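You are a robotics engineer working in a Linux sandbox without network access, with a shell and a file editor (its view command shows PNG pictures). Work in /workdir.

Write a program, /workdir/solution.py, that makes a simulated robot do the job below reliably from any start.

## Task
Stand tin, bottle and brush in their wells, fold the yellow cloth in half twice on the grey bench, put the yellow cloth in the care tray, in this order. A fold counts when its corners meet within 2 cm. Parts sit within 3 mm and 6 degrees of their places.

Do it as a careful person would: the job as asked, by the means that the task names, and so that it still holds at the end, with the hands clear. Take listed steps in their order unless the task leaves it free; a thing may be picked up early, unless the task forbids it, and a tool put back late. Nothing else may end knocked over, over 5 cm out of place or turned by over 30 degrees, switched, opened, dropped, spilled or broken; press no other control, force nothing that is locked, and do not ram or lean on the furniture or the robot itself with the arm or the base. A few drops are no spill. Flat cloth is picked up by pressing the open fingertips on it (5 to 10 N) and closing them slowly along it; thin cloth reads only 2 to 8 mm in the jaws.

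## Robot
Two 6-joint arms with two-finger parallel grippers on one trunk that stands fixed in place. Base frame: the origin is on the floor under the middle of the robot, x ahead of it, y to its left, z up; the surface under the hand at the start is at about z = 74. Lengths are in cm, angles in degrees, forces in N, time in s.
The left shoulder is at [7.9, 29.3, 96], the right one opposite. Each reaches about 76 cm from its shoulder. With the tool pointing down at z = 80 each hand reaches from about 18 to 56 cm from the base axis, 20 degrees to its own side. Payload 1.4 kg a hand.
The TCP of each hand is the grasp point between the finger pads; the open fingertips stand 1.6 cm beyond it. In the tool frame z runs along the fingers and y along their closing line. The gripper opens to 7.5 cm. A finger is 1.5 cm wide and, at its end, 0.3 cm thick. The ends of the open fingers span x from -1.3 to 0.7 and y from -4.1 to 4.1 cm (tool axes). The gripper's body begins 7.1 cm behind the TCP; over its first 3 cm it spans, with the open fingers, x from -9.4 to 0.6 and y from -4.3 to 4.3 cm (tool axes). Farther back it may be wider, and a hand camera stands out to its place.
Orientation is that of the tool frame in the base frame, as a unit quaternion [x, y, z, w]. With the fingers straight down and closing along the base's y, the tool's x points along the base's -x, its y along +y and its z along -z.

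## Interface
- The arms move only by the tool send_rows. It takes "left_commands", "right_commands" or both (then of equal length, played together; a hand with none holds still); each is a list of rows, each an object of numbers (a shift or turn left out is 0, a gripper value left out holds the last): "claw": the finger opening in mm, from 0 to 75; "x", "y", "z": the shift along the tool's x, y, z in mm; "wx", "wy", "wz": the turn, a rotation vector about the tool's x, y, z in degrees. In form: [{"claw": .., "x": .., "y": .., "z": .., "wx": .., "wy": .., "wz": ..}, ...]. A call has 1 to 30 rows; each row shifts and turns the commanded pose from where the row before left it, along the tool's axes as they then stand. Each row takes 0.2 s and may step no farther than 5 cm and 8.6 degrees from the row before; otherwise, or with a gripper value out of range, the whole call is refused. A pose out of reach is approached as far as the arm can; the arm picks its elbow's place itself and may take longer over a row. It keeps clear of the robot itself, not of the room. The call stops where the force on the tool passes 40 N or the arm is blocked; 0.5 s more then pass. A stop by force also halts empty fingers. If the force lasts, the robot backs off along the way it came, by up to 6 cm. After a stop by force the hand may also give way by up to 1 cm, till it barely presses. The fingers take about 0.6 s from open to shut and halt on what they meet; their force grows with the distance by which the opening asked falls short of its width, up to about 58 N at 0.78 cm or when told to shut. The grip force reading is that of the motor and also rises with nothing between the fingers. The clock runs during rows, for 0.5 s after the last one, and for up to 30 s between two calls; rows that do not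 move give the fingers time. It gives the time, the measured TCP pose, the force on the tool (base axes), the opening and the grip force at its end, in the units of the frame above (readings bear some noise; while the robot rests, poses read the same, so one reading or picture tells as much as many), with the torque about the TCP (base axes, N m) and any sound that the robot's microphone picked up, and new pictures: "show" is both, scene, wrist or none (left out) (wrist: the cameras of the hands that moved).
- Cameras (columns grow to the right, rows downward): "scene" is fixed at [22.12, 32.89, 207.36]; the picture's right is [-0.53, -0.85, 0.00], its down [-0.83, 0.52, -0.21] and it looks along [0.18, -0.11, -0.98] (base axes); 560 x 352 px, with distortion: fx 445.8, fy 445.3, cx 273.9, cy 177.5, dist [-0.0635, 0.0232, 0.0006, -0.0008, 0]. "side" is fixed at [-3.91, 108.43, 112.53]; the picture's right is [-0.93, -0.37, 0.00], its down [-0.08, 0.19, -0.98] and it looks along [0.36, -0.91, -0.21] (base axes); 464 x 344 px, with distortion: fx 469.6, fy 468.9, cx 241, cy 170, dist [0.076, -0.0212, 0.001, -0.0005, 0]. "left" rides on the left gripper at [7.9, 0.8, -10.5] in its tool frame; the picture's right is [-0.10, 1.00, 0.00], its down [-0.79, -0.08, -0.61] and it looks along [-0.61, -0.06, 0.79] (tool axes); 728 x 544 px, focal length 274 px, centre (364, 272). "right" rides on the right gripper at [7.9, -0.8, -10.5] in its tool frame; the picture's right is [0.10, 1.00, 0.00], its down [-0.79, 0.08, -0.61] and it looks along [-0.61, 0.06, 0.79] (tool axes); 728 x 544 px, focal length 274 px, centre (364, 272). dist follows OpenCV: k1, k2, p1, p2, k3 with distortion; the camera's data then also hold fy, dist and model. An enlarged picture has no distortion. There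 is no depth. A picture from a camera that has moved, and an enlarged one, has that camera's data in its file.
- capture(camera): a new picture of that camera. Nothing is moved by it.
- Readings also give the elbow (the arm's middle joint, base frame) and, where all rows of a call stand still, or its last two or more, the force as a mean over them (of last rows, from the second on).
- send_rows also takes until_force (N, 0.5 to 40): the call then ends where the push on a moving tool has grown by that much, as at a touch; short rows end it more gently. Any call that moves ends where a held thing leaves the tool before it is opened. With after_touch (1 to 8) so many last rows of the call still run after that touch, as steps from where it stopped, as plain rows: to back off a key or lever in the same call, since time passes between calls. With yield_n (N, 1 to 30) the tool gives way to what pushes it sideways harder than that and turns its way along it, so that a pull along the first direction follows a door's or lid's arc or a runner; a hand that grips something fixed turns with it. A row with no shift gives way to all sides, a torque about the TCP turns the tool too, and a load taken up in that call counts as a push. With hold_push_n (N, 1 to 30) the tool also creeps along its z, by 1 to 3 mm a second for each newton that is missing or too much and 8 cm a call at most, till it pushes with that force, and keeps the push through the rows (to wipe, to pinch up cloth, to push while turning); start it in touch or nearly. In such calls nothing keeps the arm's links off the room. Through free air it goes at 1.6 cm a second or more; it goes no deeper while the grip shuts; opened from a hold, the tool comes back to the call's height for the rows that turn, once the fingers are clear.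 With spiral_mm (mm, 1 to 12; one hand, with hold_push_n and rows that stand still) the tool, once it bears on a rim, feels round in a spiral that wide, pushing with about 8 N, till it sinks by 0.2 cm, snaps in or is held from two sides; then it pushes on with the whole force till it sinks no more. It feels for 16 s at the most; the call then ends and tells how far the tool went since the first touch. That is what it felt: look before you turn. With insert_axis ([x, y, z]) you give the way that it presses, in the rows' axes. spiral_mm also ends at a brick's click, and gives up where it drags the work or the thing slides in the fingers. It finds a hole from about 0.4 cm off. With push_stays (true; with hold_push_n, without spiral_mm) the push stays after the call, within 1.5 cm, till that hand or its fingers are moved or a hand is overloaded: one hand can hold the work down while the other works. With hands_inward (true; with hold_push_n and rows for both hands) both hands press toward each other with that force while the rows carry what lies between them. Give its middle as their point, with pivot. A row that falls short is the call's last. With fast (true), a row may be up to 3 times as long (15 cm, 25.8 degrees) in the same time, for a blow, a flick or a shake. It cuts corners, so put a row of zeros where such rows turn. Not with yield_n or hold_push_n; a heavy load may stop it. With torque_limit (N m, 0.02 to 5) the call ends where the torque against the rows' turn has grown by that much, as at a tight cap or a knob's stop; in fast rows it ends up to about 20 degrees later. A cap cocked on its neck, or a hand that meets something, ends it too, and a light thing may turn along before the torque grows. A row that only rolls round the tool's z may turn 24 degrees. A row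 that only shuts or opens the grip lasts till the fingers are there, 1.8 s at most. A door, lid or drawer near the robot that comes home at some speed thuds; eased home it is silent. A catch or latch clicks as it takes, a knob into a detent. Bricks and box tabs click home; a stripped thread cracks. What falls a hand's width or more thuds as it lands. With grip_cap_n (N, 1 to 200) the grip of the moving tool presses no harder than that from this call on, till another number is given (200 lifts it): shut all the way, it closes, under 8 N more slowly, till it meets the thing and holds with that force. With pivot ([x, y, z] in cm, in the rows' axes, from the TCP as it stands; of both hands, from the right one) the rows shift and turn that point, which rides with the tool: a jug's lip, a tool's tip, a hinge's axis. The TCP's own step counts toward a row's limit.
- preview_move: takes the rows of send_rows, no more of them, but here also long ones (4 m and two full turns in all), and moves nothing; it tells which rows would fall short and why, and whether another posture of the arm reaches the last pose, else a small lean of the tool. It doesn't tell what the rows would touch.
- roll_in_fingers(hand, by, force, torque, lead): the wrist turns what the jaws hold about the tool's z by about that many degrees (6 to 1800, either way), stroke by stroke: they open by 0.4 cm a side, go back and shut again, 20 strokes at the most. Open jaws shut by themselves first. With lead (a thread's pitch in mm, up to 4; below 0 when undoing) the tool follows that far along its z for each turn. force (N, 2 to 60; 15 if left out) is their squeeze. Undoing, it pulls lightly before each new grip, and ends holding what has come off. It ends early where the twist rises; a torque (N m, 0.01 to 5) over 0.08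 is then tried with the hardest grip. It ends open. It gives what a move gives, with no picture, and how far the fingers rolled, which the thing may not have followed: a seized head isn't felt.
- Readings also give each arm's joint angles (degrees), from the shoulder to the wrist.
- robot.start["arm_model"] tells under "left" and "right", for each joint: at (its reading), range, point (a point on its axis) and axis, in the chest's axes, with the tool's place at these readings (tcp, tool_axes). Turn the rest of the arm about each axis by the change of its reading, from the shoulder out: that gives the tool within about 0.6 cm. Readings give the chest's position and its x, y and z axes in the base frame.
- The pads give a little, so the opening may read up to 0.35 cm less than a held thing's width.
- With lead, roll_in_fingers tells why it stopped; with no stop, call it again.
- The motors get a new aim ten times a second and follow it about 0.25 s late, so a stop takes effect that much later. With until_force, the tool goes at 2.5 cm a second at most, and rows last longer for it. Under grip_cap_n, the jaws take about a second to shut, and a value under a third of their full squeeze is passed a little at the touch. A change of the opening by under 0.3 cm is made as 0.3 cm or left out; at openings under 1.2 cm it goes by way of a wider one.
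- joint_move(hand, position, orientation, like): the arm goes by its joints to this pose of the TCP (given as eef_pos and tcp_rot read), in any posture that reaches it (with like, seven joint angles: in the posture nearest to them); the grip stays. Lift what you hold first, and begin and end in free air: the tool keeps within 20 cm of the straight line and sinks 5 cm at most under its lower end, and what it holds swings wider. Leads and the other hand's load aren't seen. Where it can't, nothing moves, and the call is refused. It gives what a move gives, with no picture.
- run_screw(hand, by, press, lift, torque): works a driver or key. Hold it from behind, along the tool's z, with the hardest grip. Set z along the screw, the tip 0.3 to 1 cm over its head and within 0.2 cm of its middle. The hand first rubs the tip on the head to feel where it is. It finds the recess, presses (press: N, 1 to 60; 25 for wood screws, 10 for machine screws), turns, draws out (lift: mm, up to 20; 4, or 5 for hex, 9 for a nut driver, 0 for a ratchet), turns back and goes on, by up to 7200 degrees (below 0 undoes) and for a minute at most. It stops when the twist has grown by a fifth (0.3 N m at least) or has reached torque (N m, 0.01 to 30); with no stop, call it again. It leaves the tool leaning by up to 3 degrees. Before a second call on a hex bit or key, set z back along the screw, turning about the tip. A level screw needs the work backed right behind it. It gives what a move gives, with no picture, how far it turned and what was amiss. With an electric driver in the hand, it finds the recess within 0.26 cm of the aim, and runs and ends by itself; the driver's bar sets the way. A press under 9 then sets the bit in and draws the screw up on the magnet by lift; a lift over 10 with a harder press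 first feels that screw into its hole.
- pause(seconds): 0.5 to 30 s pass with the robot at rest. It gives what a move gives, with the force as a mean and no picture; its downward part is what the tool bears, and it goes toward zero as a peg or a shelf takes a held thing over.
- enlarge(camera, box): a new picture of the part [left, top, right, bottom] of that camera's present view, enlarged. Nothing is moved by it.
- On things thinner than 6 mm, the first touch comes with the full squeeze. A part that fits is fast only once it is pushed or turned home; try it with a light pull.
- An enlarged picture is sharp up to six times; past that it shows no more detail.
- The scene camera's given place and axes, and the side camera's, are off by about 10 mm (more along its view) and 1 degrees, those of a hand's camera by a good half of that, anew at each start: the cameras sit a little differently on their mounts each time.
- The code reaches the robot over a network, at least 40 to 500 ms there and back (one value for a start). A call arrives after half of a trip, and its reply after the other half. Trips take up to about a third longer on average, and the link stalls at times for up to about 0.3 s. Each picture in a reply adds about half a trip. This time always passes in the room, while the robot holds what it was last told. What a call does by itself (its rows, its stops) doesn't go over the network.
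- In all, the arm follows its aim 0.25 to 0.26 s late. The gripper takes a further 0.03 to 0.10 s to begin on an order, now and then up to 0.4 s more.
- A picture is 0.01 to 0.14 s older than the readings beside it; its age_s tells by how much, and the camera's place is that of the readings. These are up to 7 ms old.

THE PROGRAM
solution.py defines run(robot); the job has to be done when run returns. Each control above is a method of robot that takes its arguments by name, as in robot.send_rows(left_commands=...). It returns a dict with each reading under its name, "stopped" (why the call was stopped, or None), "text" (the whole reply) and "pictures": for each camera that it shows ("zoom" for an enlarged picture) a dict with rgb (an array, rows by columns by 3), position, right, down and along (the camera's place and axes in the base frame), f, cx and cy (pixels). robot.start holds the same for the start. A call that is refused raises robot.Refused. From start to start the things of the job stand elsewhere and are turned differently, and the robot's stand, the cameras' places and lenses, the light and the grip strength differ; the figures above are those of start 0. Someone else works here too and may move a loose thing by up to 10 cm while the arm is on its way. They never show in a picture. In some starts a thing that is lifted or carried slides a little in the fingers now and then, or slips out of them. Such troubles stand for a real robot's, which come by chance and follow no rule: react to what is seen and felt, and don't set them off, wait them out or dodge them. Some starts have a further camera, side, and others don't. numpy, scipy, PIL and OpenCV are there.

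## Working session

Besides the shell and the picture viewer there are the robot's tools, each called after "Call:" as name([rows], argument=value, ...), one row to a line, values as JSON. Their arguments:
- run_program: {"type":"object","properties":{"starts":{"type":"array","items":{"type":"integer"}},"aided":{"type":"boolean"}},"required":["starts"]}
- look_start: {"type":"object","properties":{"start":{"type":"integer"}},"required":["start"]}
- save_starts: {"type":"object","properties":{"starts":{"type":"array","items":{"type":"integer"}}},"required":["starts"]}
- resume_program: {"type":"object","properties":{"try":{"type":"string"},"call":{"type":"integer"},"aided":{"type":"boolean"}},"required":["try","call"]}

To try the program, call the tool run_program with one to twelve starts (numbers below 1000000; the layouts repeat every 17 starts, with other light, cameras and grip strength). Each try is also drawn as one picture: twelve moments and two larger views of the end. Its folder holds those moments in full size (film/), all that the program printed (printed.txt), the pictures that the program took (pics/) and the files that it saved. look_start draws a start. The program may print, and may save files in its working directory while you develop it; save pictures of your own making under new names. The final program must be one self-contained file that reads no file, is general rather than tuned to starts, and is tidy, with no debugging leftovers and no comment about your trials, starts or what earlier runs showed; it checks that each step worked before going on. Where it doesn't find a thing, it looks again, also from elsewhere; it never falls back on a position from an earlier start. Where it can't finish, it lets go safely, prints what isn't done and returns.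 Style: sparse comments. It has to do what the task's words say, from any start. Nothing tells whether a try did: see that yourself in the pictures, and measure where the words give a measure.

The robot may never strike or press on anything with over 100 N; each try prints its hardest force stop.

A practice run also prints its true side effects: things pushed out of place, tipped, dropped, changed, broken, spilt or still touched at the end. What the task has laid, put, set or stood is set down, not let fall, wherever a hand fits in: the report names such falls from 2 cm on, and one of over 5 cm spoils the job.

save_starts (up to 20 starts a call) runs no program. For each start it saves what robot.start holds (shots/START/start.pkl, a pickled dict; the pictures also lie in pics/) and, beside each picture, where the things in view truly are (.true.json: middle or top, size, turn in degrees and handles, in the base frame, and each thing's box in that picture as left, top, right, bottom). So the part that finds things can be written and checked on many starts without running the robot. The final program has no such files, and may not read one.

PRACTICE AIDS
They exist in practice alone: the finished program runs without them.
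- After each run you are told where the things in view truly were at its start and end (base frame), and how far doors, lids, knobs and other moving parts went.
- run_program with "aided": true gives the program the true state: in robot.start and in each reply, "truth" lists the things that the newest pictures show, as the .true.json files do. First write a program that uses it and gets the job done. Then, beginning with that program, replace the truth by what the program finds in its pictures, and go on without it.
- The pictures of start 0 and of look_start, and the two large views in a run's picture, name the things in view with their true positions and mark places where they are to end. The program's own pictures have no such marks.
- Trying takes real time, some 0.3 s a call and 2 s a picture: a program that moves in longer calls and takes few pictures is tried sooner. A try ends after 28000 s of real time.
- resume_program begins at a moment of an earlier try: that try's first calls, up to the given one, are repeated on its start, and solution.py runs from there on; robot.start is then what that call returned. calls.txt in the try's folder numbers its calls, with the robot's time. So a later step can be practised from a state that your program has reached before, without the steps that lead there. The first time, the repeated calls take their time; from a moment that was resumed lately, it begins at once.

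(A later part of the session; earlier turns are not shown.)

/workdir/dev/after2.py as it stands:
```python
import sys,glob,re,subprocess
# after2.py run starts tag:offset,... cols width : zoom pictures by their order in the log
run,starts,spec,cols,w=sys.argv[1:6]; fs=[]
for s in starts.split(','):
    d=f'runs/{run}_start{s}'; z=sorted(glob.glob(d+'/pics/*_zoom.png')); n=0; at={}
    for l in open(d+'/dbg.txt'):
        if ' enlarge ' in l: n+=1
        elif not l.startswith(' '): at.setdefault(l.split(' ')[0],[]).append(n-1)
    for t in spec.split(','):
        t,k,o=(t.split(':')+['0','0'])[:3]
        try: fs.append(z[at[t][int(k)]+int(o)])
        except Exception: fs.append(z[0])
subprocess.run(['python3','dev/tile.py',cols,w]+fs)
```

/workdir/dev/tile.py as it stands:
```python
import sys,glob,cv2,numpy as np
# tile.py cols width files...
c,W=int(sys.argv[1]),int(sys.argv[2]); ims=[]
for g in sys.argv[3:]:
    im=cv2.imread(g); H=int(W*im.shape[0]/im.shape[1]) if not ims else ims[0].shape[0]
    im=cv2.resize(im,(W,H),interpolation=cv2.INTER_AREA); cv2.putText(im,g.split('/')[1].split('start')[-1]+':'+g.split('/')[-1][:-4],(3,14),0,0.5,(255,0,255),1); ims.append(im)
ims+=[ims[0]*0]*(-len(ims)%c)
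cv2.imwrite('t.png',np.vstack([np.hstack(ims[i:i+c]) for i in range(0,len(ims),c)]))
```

View /workdir/t1.png

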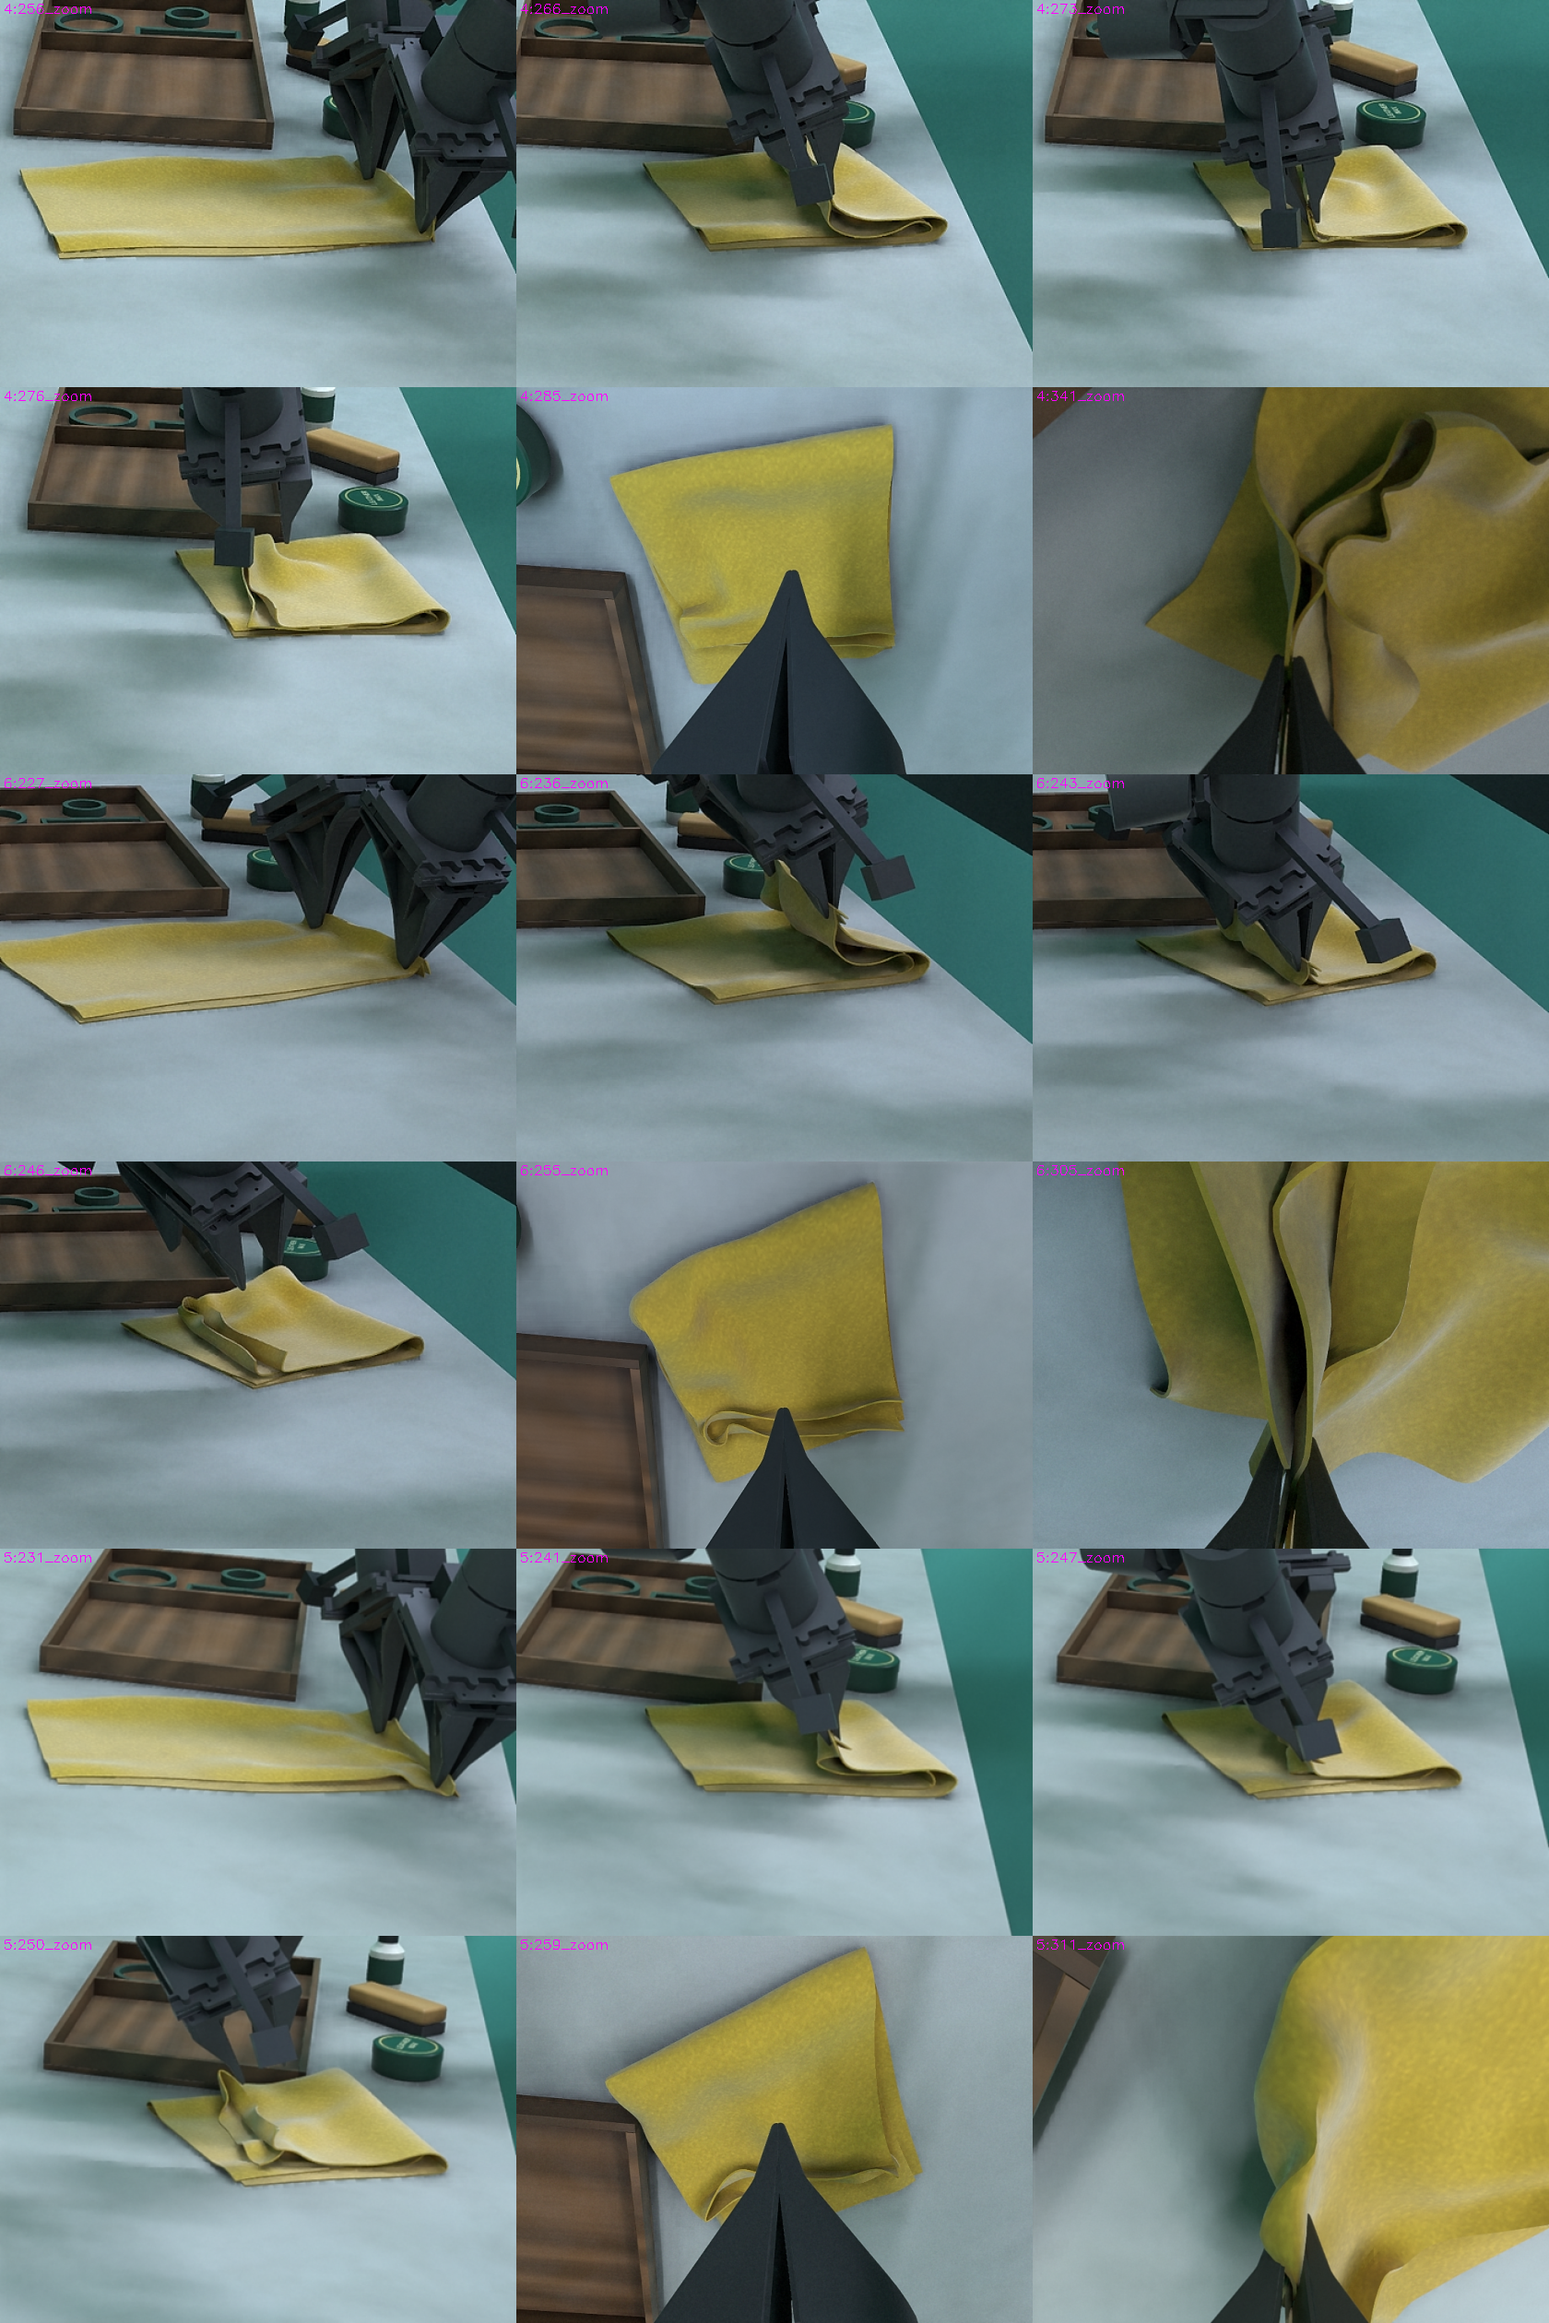

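```bash
cd /workdir; diff <(sed -n '/^def take_corners/,/^def fold_once/p' runs/062_start5/solution.py) <(sed -n '/^def take_corners/,/^def fold_once/p' src/i_folding.py); sed -n '/^def fold_again/,/^# ---/p' runs/062_start5/solution.py | head -40; sed -n '/^STATES/,$p' runs/062_start5/solution.py | cut -c1-200 | tail -22; grep -E "^[A-Z]" runs/062_start5/dbg.txt | cut -c1-200; python3 dev/tile.py 3 520 runs/062_start5/pics/*_zoom.png
```

```text
1c1
< def take_corners(rig, corners, thickness=0.12, leans=(10, 15, 20, 25, 30, 35, 5, 0)):
---
> def take_corners(rig, corners, depth=CORNER_DEPTH, thickness=0.12, leans=(10, 15, 20, 25, 30, 35, 5, 0)):
7c7
<                                         CORNER_DEPTH, thickness, leans) for arm, corner in corners.items()}
---
>                                         depth, thickness, leans) for arm, corner in corners.items()}
10c10
<     hover(rig, poses, 5, CORNER_DEPTH + 0.7)
---
>     hover(rig, poses, 5, depth + 0.7)
def fold_again(rig, strip, place):
    """Turns the strip to point ahead, and folds it so that its ends meet at this place. Returns the stack."""
    length, width = strip.length, strip.width
    if PAT_RIDGES:
        pat(rig, rig.left, [corner + 2.3 * strip.far + 2 * side * strip.right for corner, side in zip(strip.corners, (1, -1))], 0.25)
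    middle = place + 12.5 * AHEAD + 4 * LEFT
    turn_strip(rig, strip, middle, TURN_TO - bearing(strip.far))
    for attempt in range(4):
        park(rig, rig.right)
        strip = see_sheet(rig, rig.left, middle, width, length, ahead=TURN_TO + 90)
        poses = take_corners(rig, dict(zip(rig.arms, strip.corners)), 0.25, END_LEANS)
        laid = None if poses is None else lay_in_two(rig, poses, place, length, width)
        if laid is not None:
            park(rig, rig.right)
            return see_sheet(rig, rig.left, laid, width, length / 2)
    raise Unfinished("the cloth could not be folded a second time")


# ---------------------------------------------------------------- laying the cloth in the tray
def resumed(robot):
    rig, extra = load_state(robot); RIG.append(rig)
    strip = Sheet.__new__(Sheet); strip.__dict__.update(extra.get('strip') or extra.get('stack'))
    return rig, strip, extra.get('place')
def pairs(tag, shot=None):
    C = TC(shot); LOG(tag, 'L', r1(C[0] - C[3]), 'R', r1(C[1] - C[2]), 'RB-LB', r1(C[2] - C[3]), mx(C)); return C
def layers(C): return 'L', r1(C[0] - C[3]), 'R', r1(C[1] - C[2])
def note(tag):
    rig = RIG[0]; C = TC('side')
    if tag in ('SHUT', 'HANG'): LOG(tag, rig.left.opening, rig.right.opening, 'held', r1(C[[1, 2]] - tip_of(rig.left.pose)), 'low', r1(C[[0, 3]] - tip_of(rig.left.pose)))
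    else: LOG(tag, layers(C), stack())
wrapf('turn_strip', lambda r, b, rig, *a: (layers(TC('side')), 'dir', round(bearing(TC()[3] - TC()[2])), r1(TC())))
def top(rig, middle, tag):
    view = look_at(rig, rig.left, [middle + [-10, -10, 0], middle + [10, 10, 0], middle + [10, -10, 0], middle + [-10, 10, 0]])
    u = view.pixels(np.array([middle]))[0]; u = np.clip(u - [0, 20], [200, 150], [528, 394]).astype(int)
    rig.robot.enlarge(camera='left', box=[int(u[0] - 200), int(u[1] - 150), int(u[0] + 200), int(u[1] + 150)]); LOG(tag, stack()); return view
PAT_RIDGES = 1
@guarded
def run(robot):
    rig, strip, place = resumed(robot); LOG('START', layers(TC()))
    st = fold_again(rig, strip, on_bench([38, 4.5]))
    top(rig, st.middle, 'TOP')
START ('L', [0.4, -0.6, 0.4], 'R', [0.2, -0.2, 0.1])
PAT ([-0.3, -0.7, 0.1], [-0.0, -0.2, 0.2])
SHORT ['left hand out of reach, approached as far as the arm can: row 3 (row 3: the arm would meet the other arm; short by 0.4 cm and 2.0 degrees)']
SHORT ['left hand out of reach, approached as far as the arm can: row 1 (row 1: the arm would meet the other arm; short by 2.7 cm and 6.0 degrees)']
SHORT ['left hand out of reach, approached as far as the arm can: row 1 (row 1: the arm would meet the other arm; short by 1.1 cm and 3.0 degrees)', 'right hand out of reach, approached as far as the 
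SHORT ['right hand out of reach, approached as far as the arm can: row 1 (row 1: the arm would meet the other arm; short by 3.6 cm and 1.0 degrees)']
SHORT ['right hand out of reach, approached as far as the arm can: row 1 (row 1: the arm would meet the other arm; short by 4.5 cm and 1.0 degrees)']
TURN_STRIP (('L', [-0.6, 0.4, 0.0], 'R', [-0.5, 0.3, 0.2]), 'dir', 4, [63.8, 16.9, 74.1, 34.0, 14.7, 74.3, 34.5, 14.4, 74.1, 64.4, 16.5, 74.1])
SEE_SHEET [14.3, 28.8]
CLOTH_CORNER [(1, [-0.1, 0.0], [0.2]), (2, [-0.6, 0.1], [0.1])]
CLOTH_CORNER []
SHUT 0.43 0.47 held [-0.5, 1.4, -0.2, -0.3, 1.2, -0.1] low [25.1, 6.8, -0.2, 25.7, 6.5, -0.2]
HANG 0.22 0.43 held [0.3, 1.8, -0.3, 0.4, 1.5, -0.2] low [1.3, 1.4, -25.9, -0.6, -4.7, -28.8]
STOP ('L', [4.7, 5.8, 0.8], 'R', [0.0, 0.3, -0.1]) ('RB', [-0.0, -0.3, 0.1], 'LB', [-13.0, -7.6, -9.6], 'LT', [-8.3, -1.8, -8.8], 'max 17.9')
CLOTH_CORNER [(0, [-0.0, -0.7], [0.9])]
CLOTH_CORNER []
STOP ('L', [4.7, 5.7, 0.8], 'R', [-0.1, 0.2, -0.1]) ('RB', [0.1, -0.2, 0.1], 'LB', [-13.0, -4.1, -6.3], 'LT', [-8.3, 1.6, -5.5], 'max 15.1')
CLOTH_CORNER [(0, [-0.3, -0.6], [0.9])]
CLOTH_CORNER []
LAID ('L', [4.9, 5.6, 0.8], 'R', [-0.1, 0.3, -0.1]) ('RB', [0.1, -0.3, 0.1], 'LB', [-8.1, -4.7, -2.6], 'LT', [-3.2, 0.9, -1.8], 'max 9.7')
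LAY_IN_TWO (True, ([4.9, 5.5, 0.8], [-1.1, 0.0, -0.5]))
SEE_SHEET [15.3, 17.5]
FOLD_AGAIN ('RB', [1.1, -0.0, 0.5], 'LB', [-3.1, -4.2, 0.0], 'LT', [1.8, 1.3, 0.8], 'max 7.4')
TOP ('RB', [1.1, -0.0, 0.5], 'LB', [-3.1, -4.2, 0.0], 'LT', [1.8, 1.3, 0.8], 'max 7.4')
```

View /workdir/t.png

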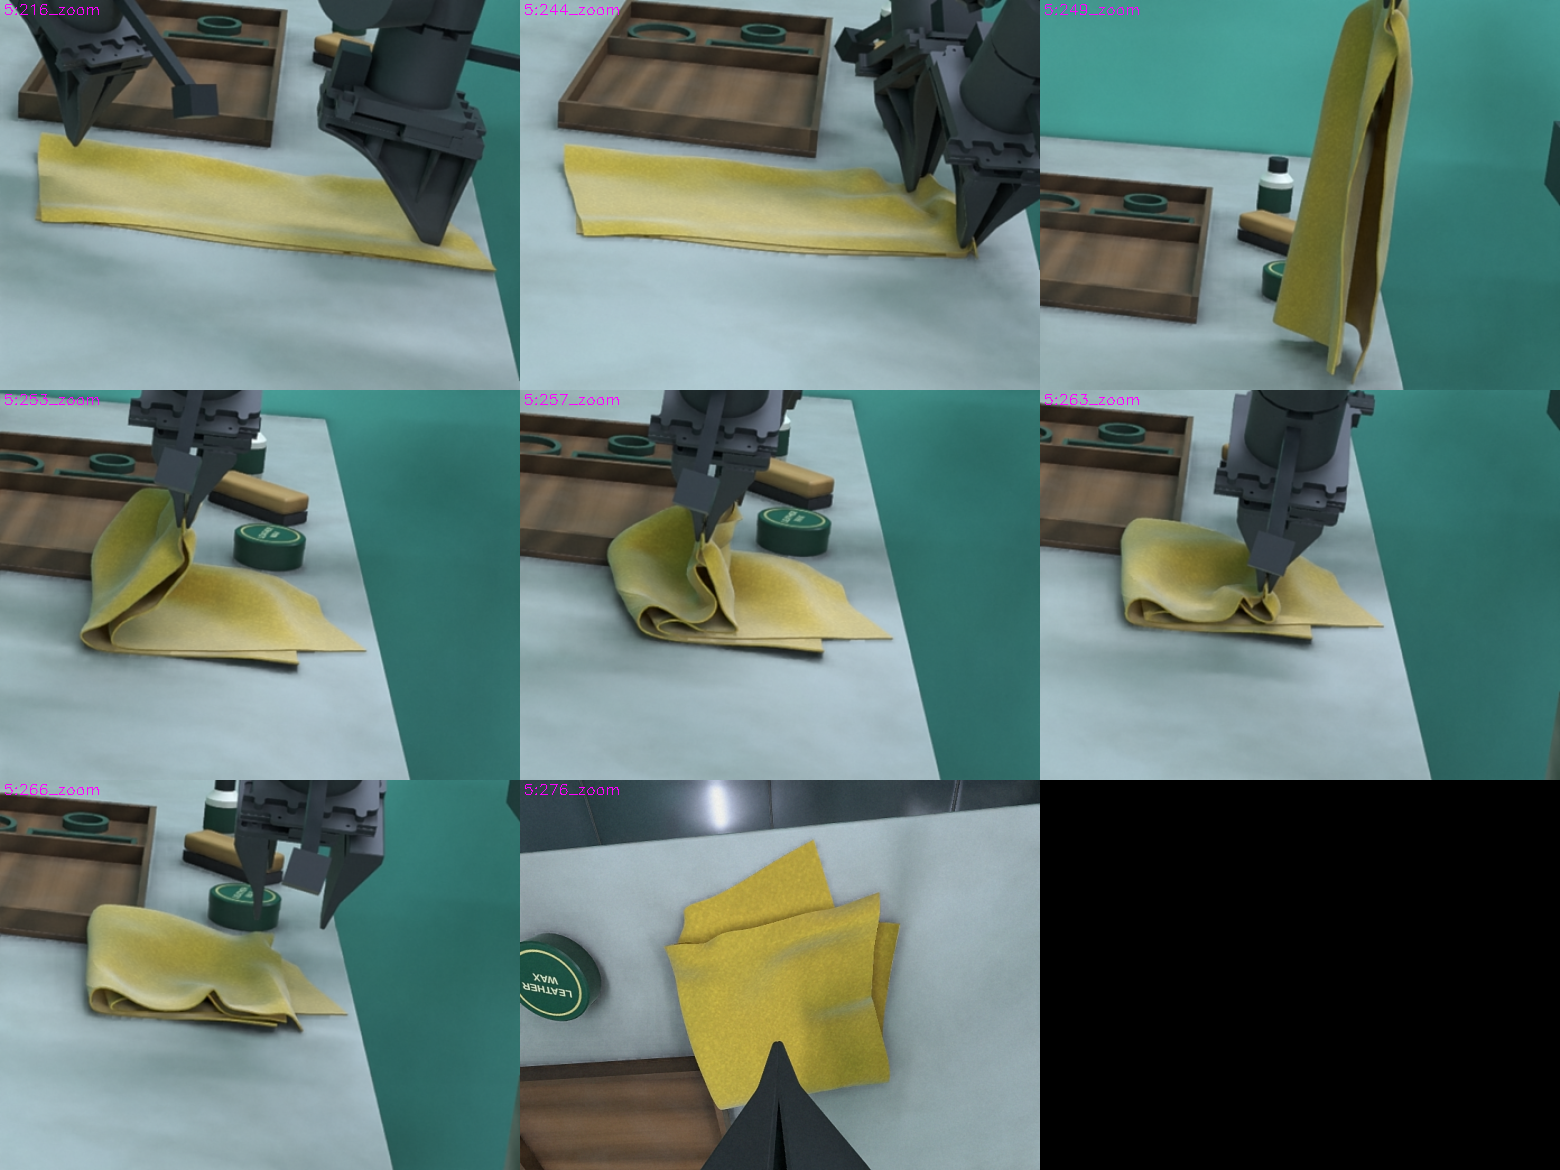

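```bash
cd /workdir; sed -n '/^# -* the second fold/,/^def is_in_tray/p' runs/047_start2/solution.py; grep -n -A4 "^def stack" runs/047_start2/solution.py; grep -n "lay_in_four'" runs/047_start2/solution.py; python3 dev/after2.py 047 2,3,4,5 LAY_IN_FOUR:0:-2,LAY_IN_FOUR:0:-1,LAY_IN_FOUR,IS_IN_TRAY 4 420
```

```text
# ---------------------------------------------------------------- the second fold

END_INSET, END_DEPTH, END_HEM, END_ASIDE, DRAG_HEIGHT = 4.5, 4.2, 2.8, -0.6, 7.0


def take_edge(rig, arm, corner, along, inward, inset, depth, thickness, force, pin=None):
    """Pinches up all layers of an edge, this far along it from a corner. Returns whether they are held."""
    def scoop():
        return scoop_pose(arm, corner + inset * along, inward, bearing(along), depth, thickness, range(0, 41, 5))

    hover(rig, {arm: scoop()}, 4, depth + 0.7)
    rig.settle([arm], 0.2, 0.7, 2)
    view = rig.look(arm)
    seen = cloth_corner(view, corner, -unit(inward + along), 3, 0.3)
    corner = corner if seen is None else seen
    point = corner + inset * along
    side = fit_side(cloth_outline(view, 0.3), point - 4 * along, point + 4 * along, 2)
    if side:
        corner = corner + crossing(side, (point, inward)) - point
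    elif seen is None:
        return False
    if pin is not None:
        hover(rig, {rig.left: pin}, 4, 0)
        pinning = Press(rig, {rig.left: pin}, 6)
    press = Press(rig, {arm: scoop()}, force)
    press.shut({arm: inward})
    if pin is not None:
        pinning.rise(10)
    press.rise(3)
    if arm.opening < CLOTH_HELD:
        let_cloth_go(rig, {arm: inward})
        return False
    return True


def carry_end(rig, point, way, path, **options):
    """Takes the strip's held end through places that lie so far along a way from a point, and so high."""
    rotation = pointing(bearing(way) + 90)
    rig.move({rig.left: [carried(rig.left, rotation, point + out * way + height * UP) for out, height in path]}, **options)
    if rig.left.opening < CLOTH_HELD:
        raise Unfinished("the cloth slipped out of the left hand")


def turn_strip_over(rig, strip, edge, corner):
    """Hangs the strip beside the bench and draws it back over the edge, until its free end is at this corner."""
    way, drop = -LEFT, strip.length - END_DEPTH + 0.5
    end = corner + END_INSET * AHEAD + (END_HEM + drop - 4) * way
    # The strip trails askew behind a hand that holds it off its middle.
    brink = crossing((end, way - (strip.width / 2 - END_INSET) / 44 * AHEAD), (edge, AHEAD))
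    carry_end(rig, brink, way, [(-3, drop - 6), (-4, drop + 3), (-10, drop + 3), (-10, 12)], step=2.0, rest=2)
    carry_end(rig, brink, way, [(0, 8), (12, DRAG_HEIGHT), (26, DRAG_HEIGHT)], step=1.5, rest=0)
    carry_end(rig, end, way, [(0, DRAG_HEIGHT)], step=1.5, rest=2)


def find_free_end(rig, corner):
    """Brings the held end back toward the free end. Returns that end's near corner and the way from it, or None."""
    way = -LEFT
    for stop, radius in (((15, 11.5), 10), ((8, 9.5), 5), ((4, 6.3), 3)):
        along = np.cross(UP, way)
        carry_end(rig, corner + END_INSET * along + END_HEM * way, way, [stop], step=1.2)
        view = rig.look(rig.left)
        seen = cloth_corner(view, corner, -unit(way + along), radius, 0.3)
        if seen is not None:
            corner = seen
            side = fit_side(cloth_outline(view, 0.3), corner + 0.5 * along, corner + 14 * along, 2.5)
            way = np.cross(side[1], UP) if side and radius > 3 else way
    return None if seen is None else (corner, way)


def lay_in_four(rig, strip, edge, place):
    """Lays the held end of the strip on its free end, near this place. Returns the stack's middle and the way to its crease."""
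    arm = rig.left
    for attempt in range(3):
        carry_end(rig, on_bench(tip_of(arm.pose)), -LEFT, [(0, 7)], step=1.2, rest=0)
        turn_strip_over(rig, strip, edge, place)
        free_end = find_free_end(rig, place)
        if free_end:
            break
    else:
        raise Unfinished("the strip's free end would not lie flat")
    corner, way = free_end
    along = np.cross(UP, way)
    carry_end(rig, corner + (END_INSET + END_ASIDE) * along + END_HEM * way, way, [(2.2, 4.5), (0.5, 2.9), (0, 2.1)], step=1.0)
    rig.settle([arm], 0.15, 1.0, 2)
    let_cloth_go(rig, {arm: way}, 4.5)
    return corner + strip.width / 2 * (way + along), way


def fold_again(rig, strip, place):
    """Folds the strip so that the cloth's corners meet near this place. Returns the stack."""
    edge = find_edge(rig, on_bench([strip.middle[0], 52]), LEFT, 14, 0)
    for attempt in range(4):
        if take_edge(rig, rig.left, strip.corners[0], strip.far, strip.right, END_INSET, END_DEPTH, 0.35, 12):
            middle, way = lay_in_four(rig, strip, edge, place)
            return see_sheet(rig, rig.left, middle, strip.width, strip.width, ahead=bearing(way) + 90)
        strip = see_sheet(rig, rig.left, strip.middle, strip.length, strip.width)
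    raise Unfinished("the strip's end could not be picked up")


# ---------------------------------------------------------------- laying the cloth in the tray

CREASE_DEPTH, TOW_HEIGHT = 3.4, 5.0
THICK, PIN = 0.4, False


def lay_in_tray(rig, stack):
    """Tows the stack by its crease over the tray's rim, and lays it down in the bay."""
    arm = rig.right
    park(rig, rig.left)
    for attempt in range(3):
        stack = see_sheet(rig, arm, stack.middle, stack.length, stack.width, ahead=bearing(stack.far))
        pin = carried(rig.left, pointing(-80, 30), stack.corners[0] + 3.5 * (stack.right + stack.far) + 0.4 * UP) if PIN else None
        if take_edge(rig, arm, stack.corners[1], stack.far, -stack.right, stack.width / 2, CREASE_DEPTH, THICK, 9, pin):
            break
    else:
        raise Unfinished("the folded cloth could not be picked up")
    way = -rig.tray[:3, 1]
    rotation = turn([0, 0, bearing(way) - bearing(stack.right)]) @ arm.pose[:3, :3]
    end = apply(rig.tray, [CLOTH_BAY[0] + 0.7, CLOTH_BAY[1], TRAY_FLOOR]) + (stack.length / 2 - 1.8) * way
    rig.move({arm: [raised(arm, shifted(arm.pose, stack.right), TOW_HEIGHT + 0.5)]}, step=1.2, rest=0)
    path = [(15, TOW_HEIGHT), (4, 5), (1.5, 3.5), (0, 1.8)]
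    if TOW_HEIGHT > 14:
        path = [(23, TOW_HEIGHT), (23, 14.5), (17, 12), (10, 8)] + path[1:]
    rig.move({arm: [carried(arm, rotation, end - back * way + height * UP) for back, height in path]}, step=1.2)
    rig.settle([arm], 0.2, 1.0, 2)
    rig.grip([arm], [1.5, 3, 4, 4])
    rig.move({arm: [raised(arm, shifted(arm.pose, 0.5 * way), 14)]}, step=1.2)


def is_in_tray(rig):
1820:def stack(way, shot=None):
1821-    C = TC(shot); h, f = order(); M = np.array([way, HAND * np.cross(UP, way), UP])
1822-    return 'hT', r1(M @ (C[h[0]] - C[f[1]])), 'hB', r1(M @ (C[h[1]] - C[f[1]])), 'fT', r1(M @ (C[f[0]] - C[f[1]])), mx(C)
1823-def _take(r, b, rig, arm, corner, along, inward, *a):
1824-    peek(rig, arm); C = TC()
1839:wrapf('lay_in_four', _four)
```

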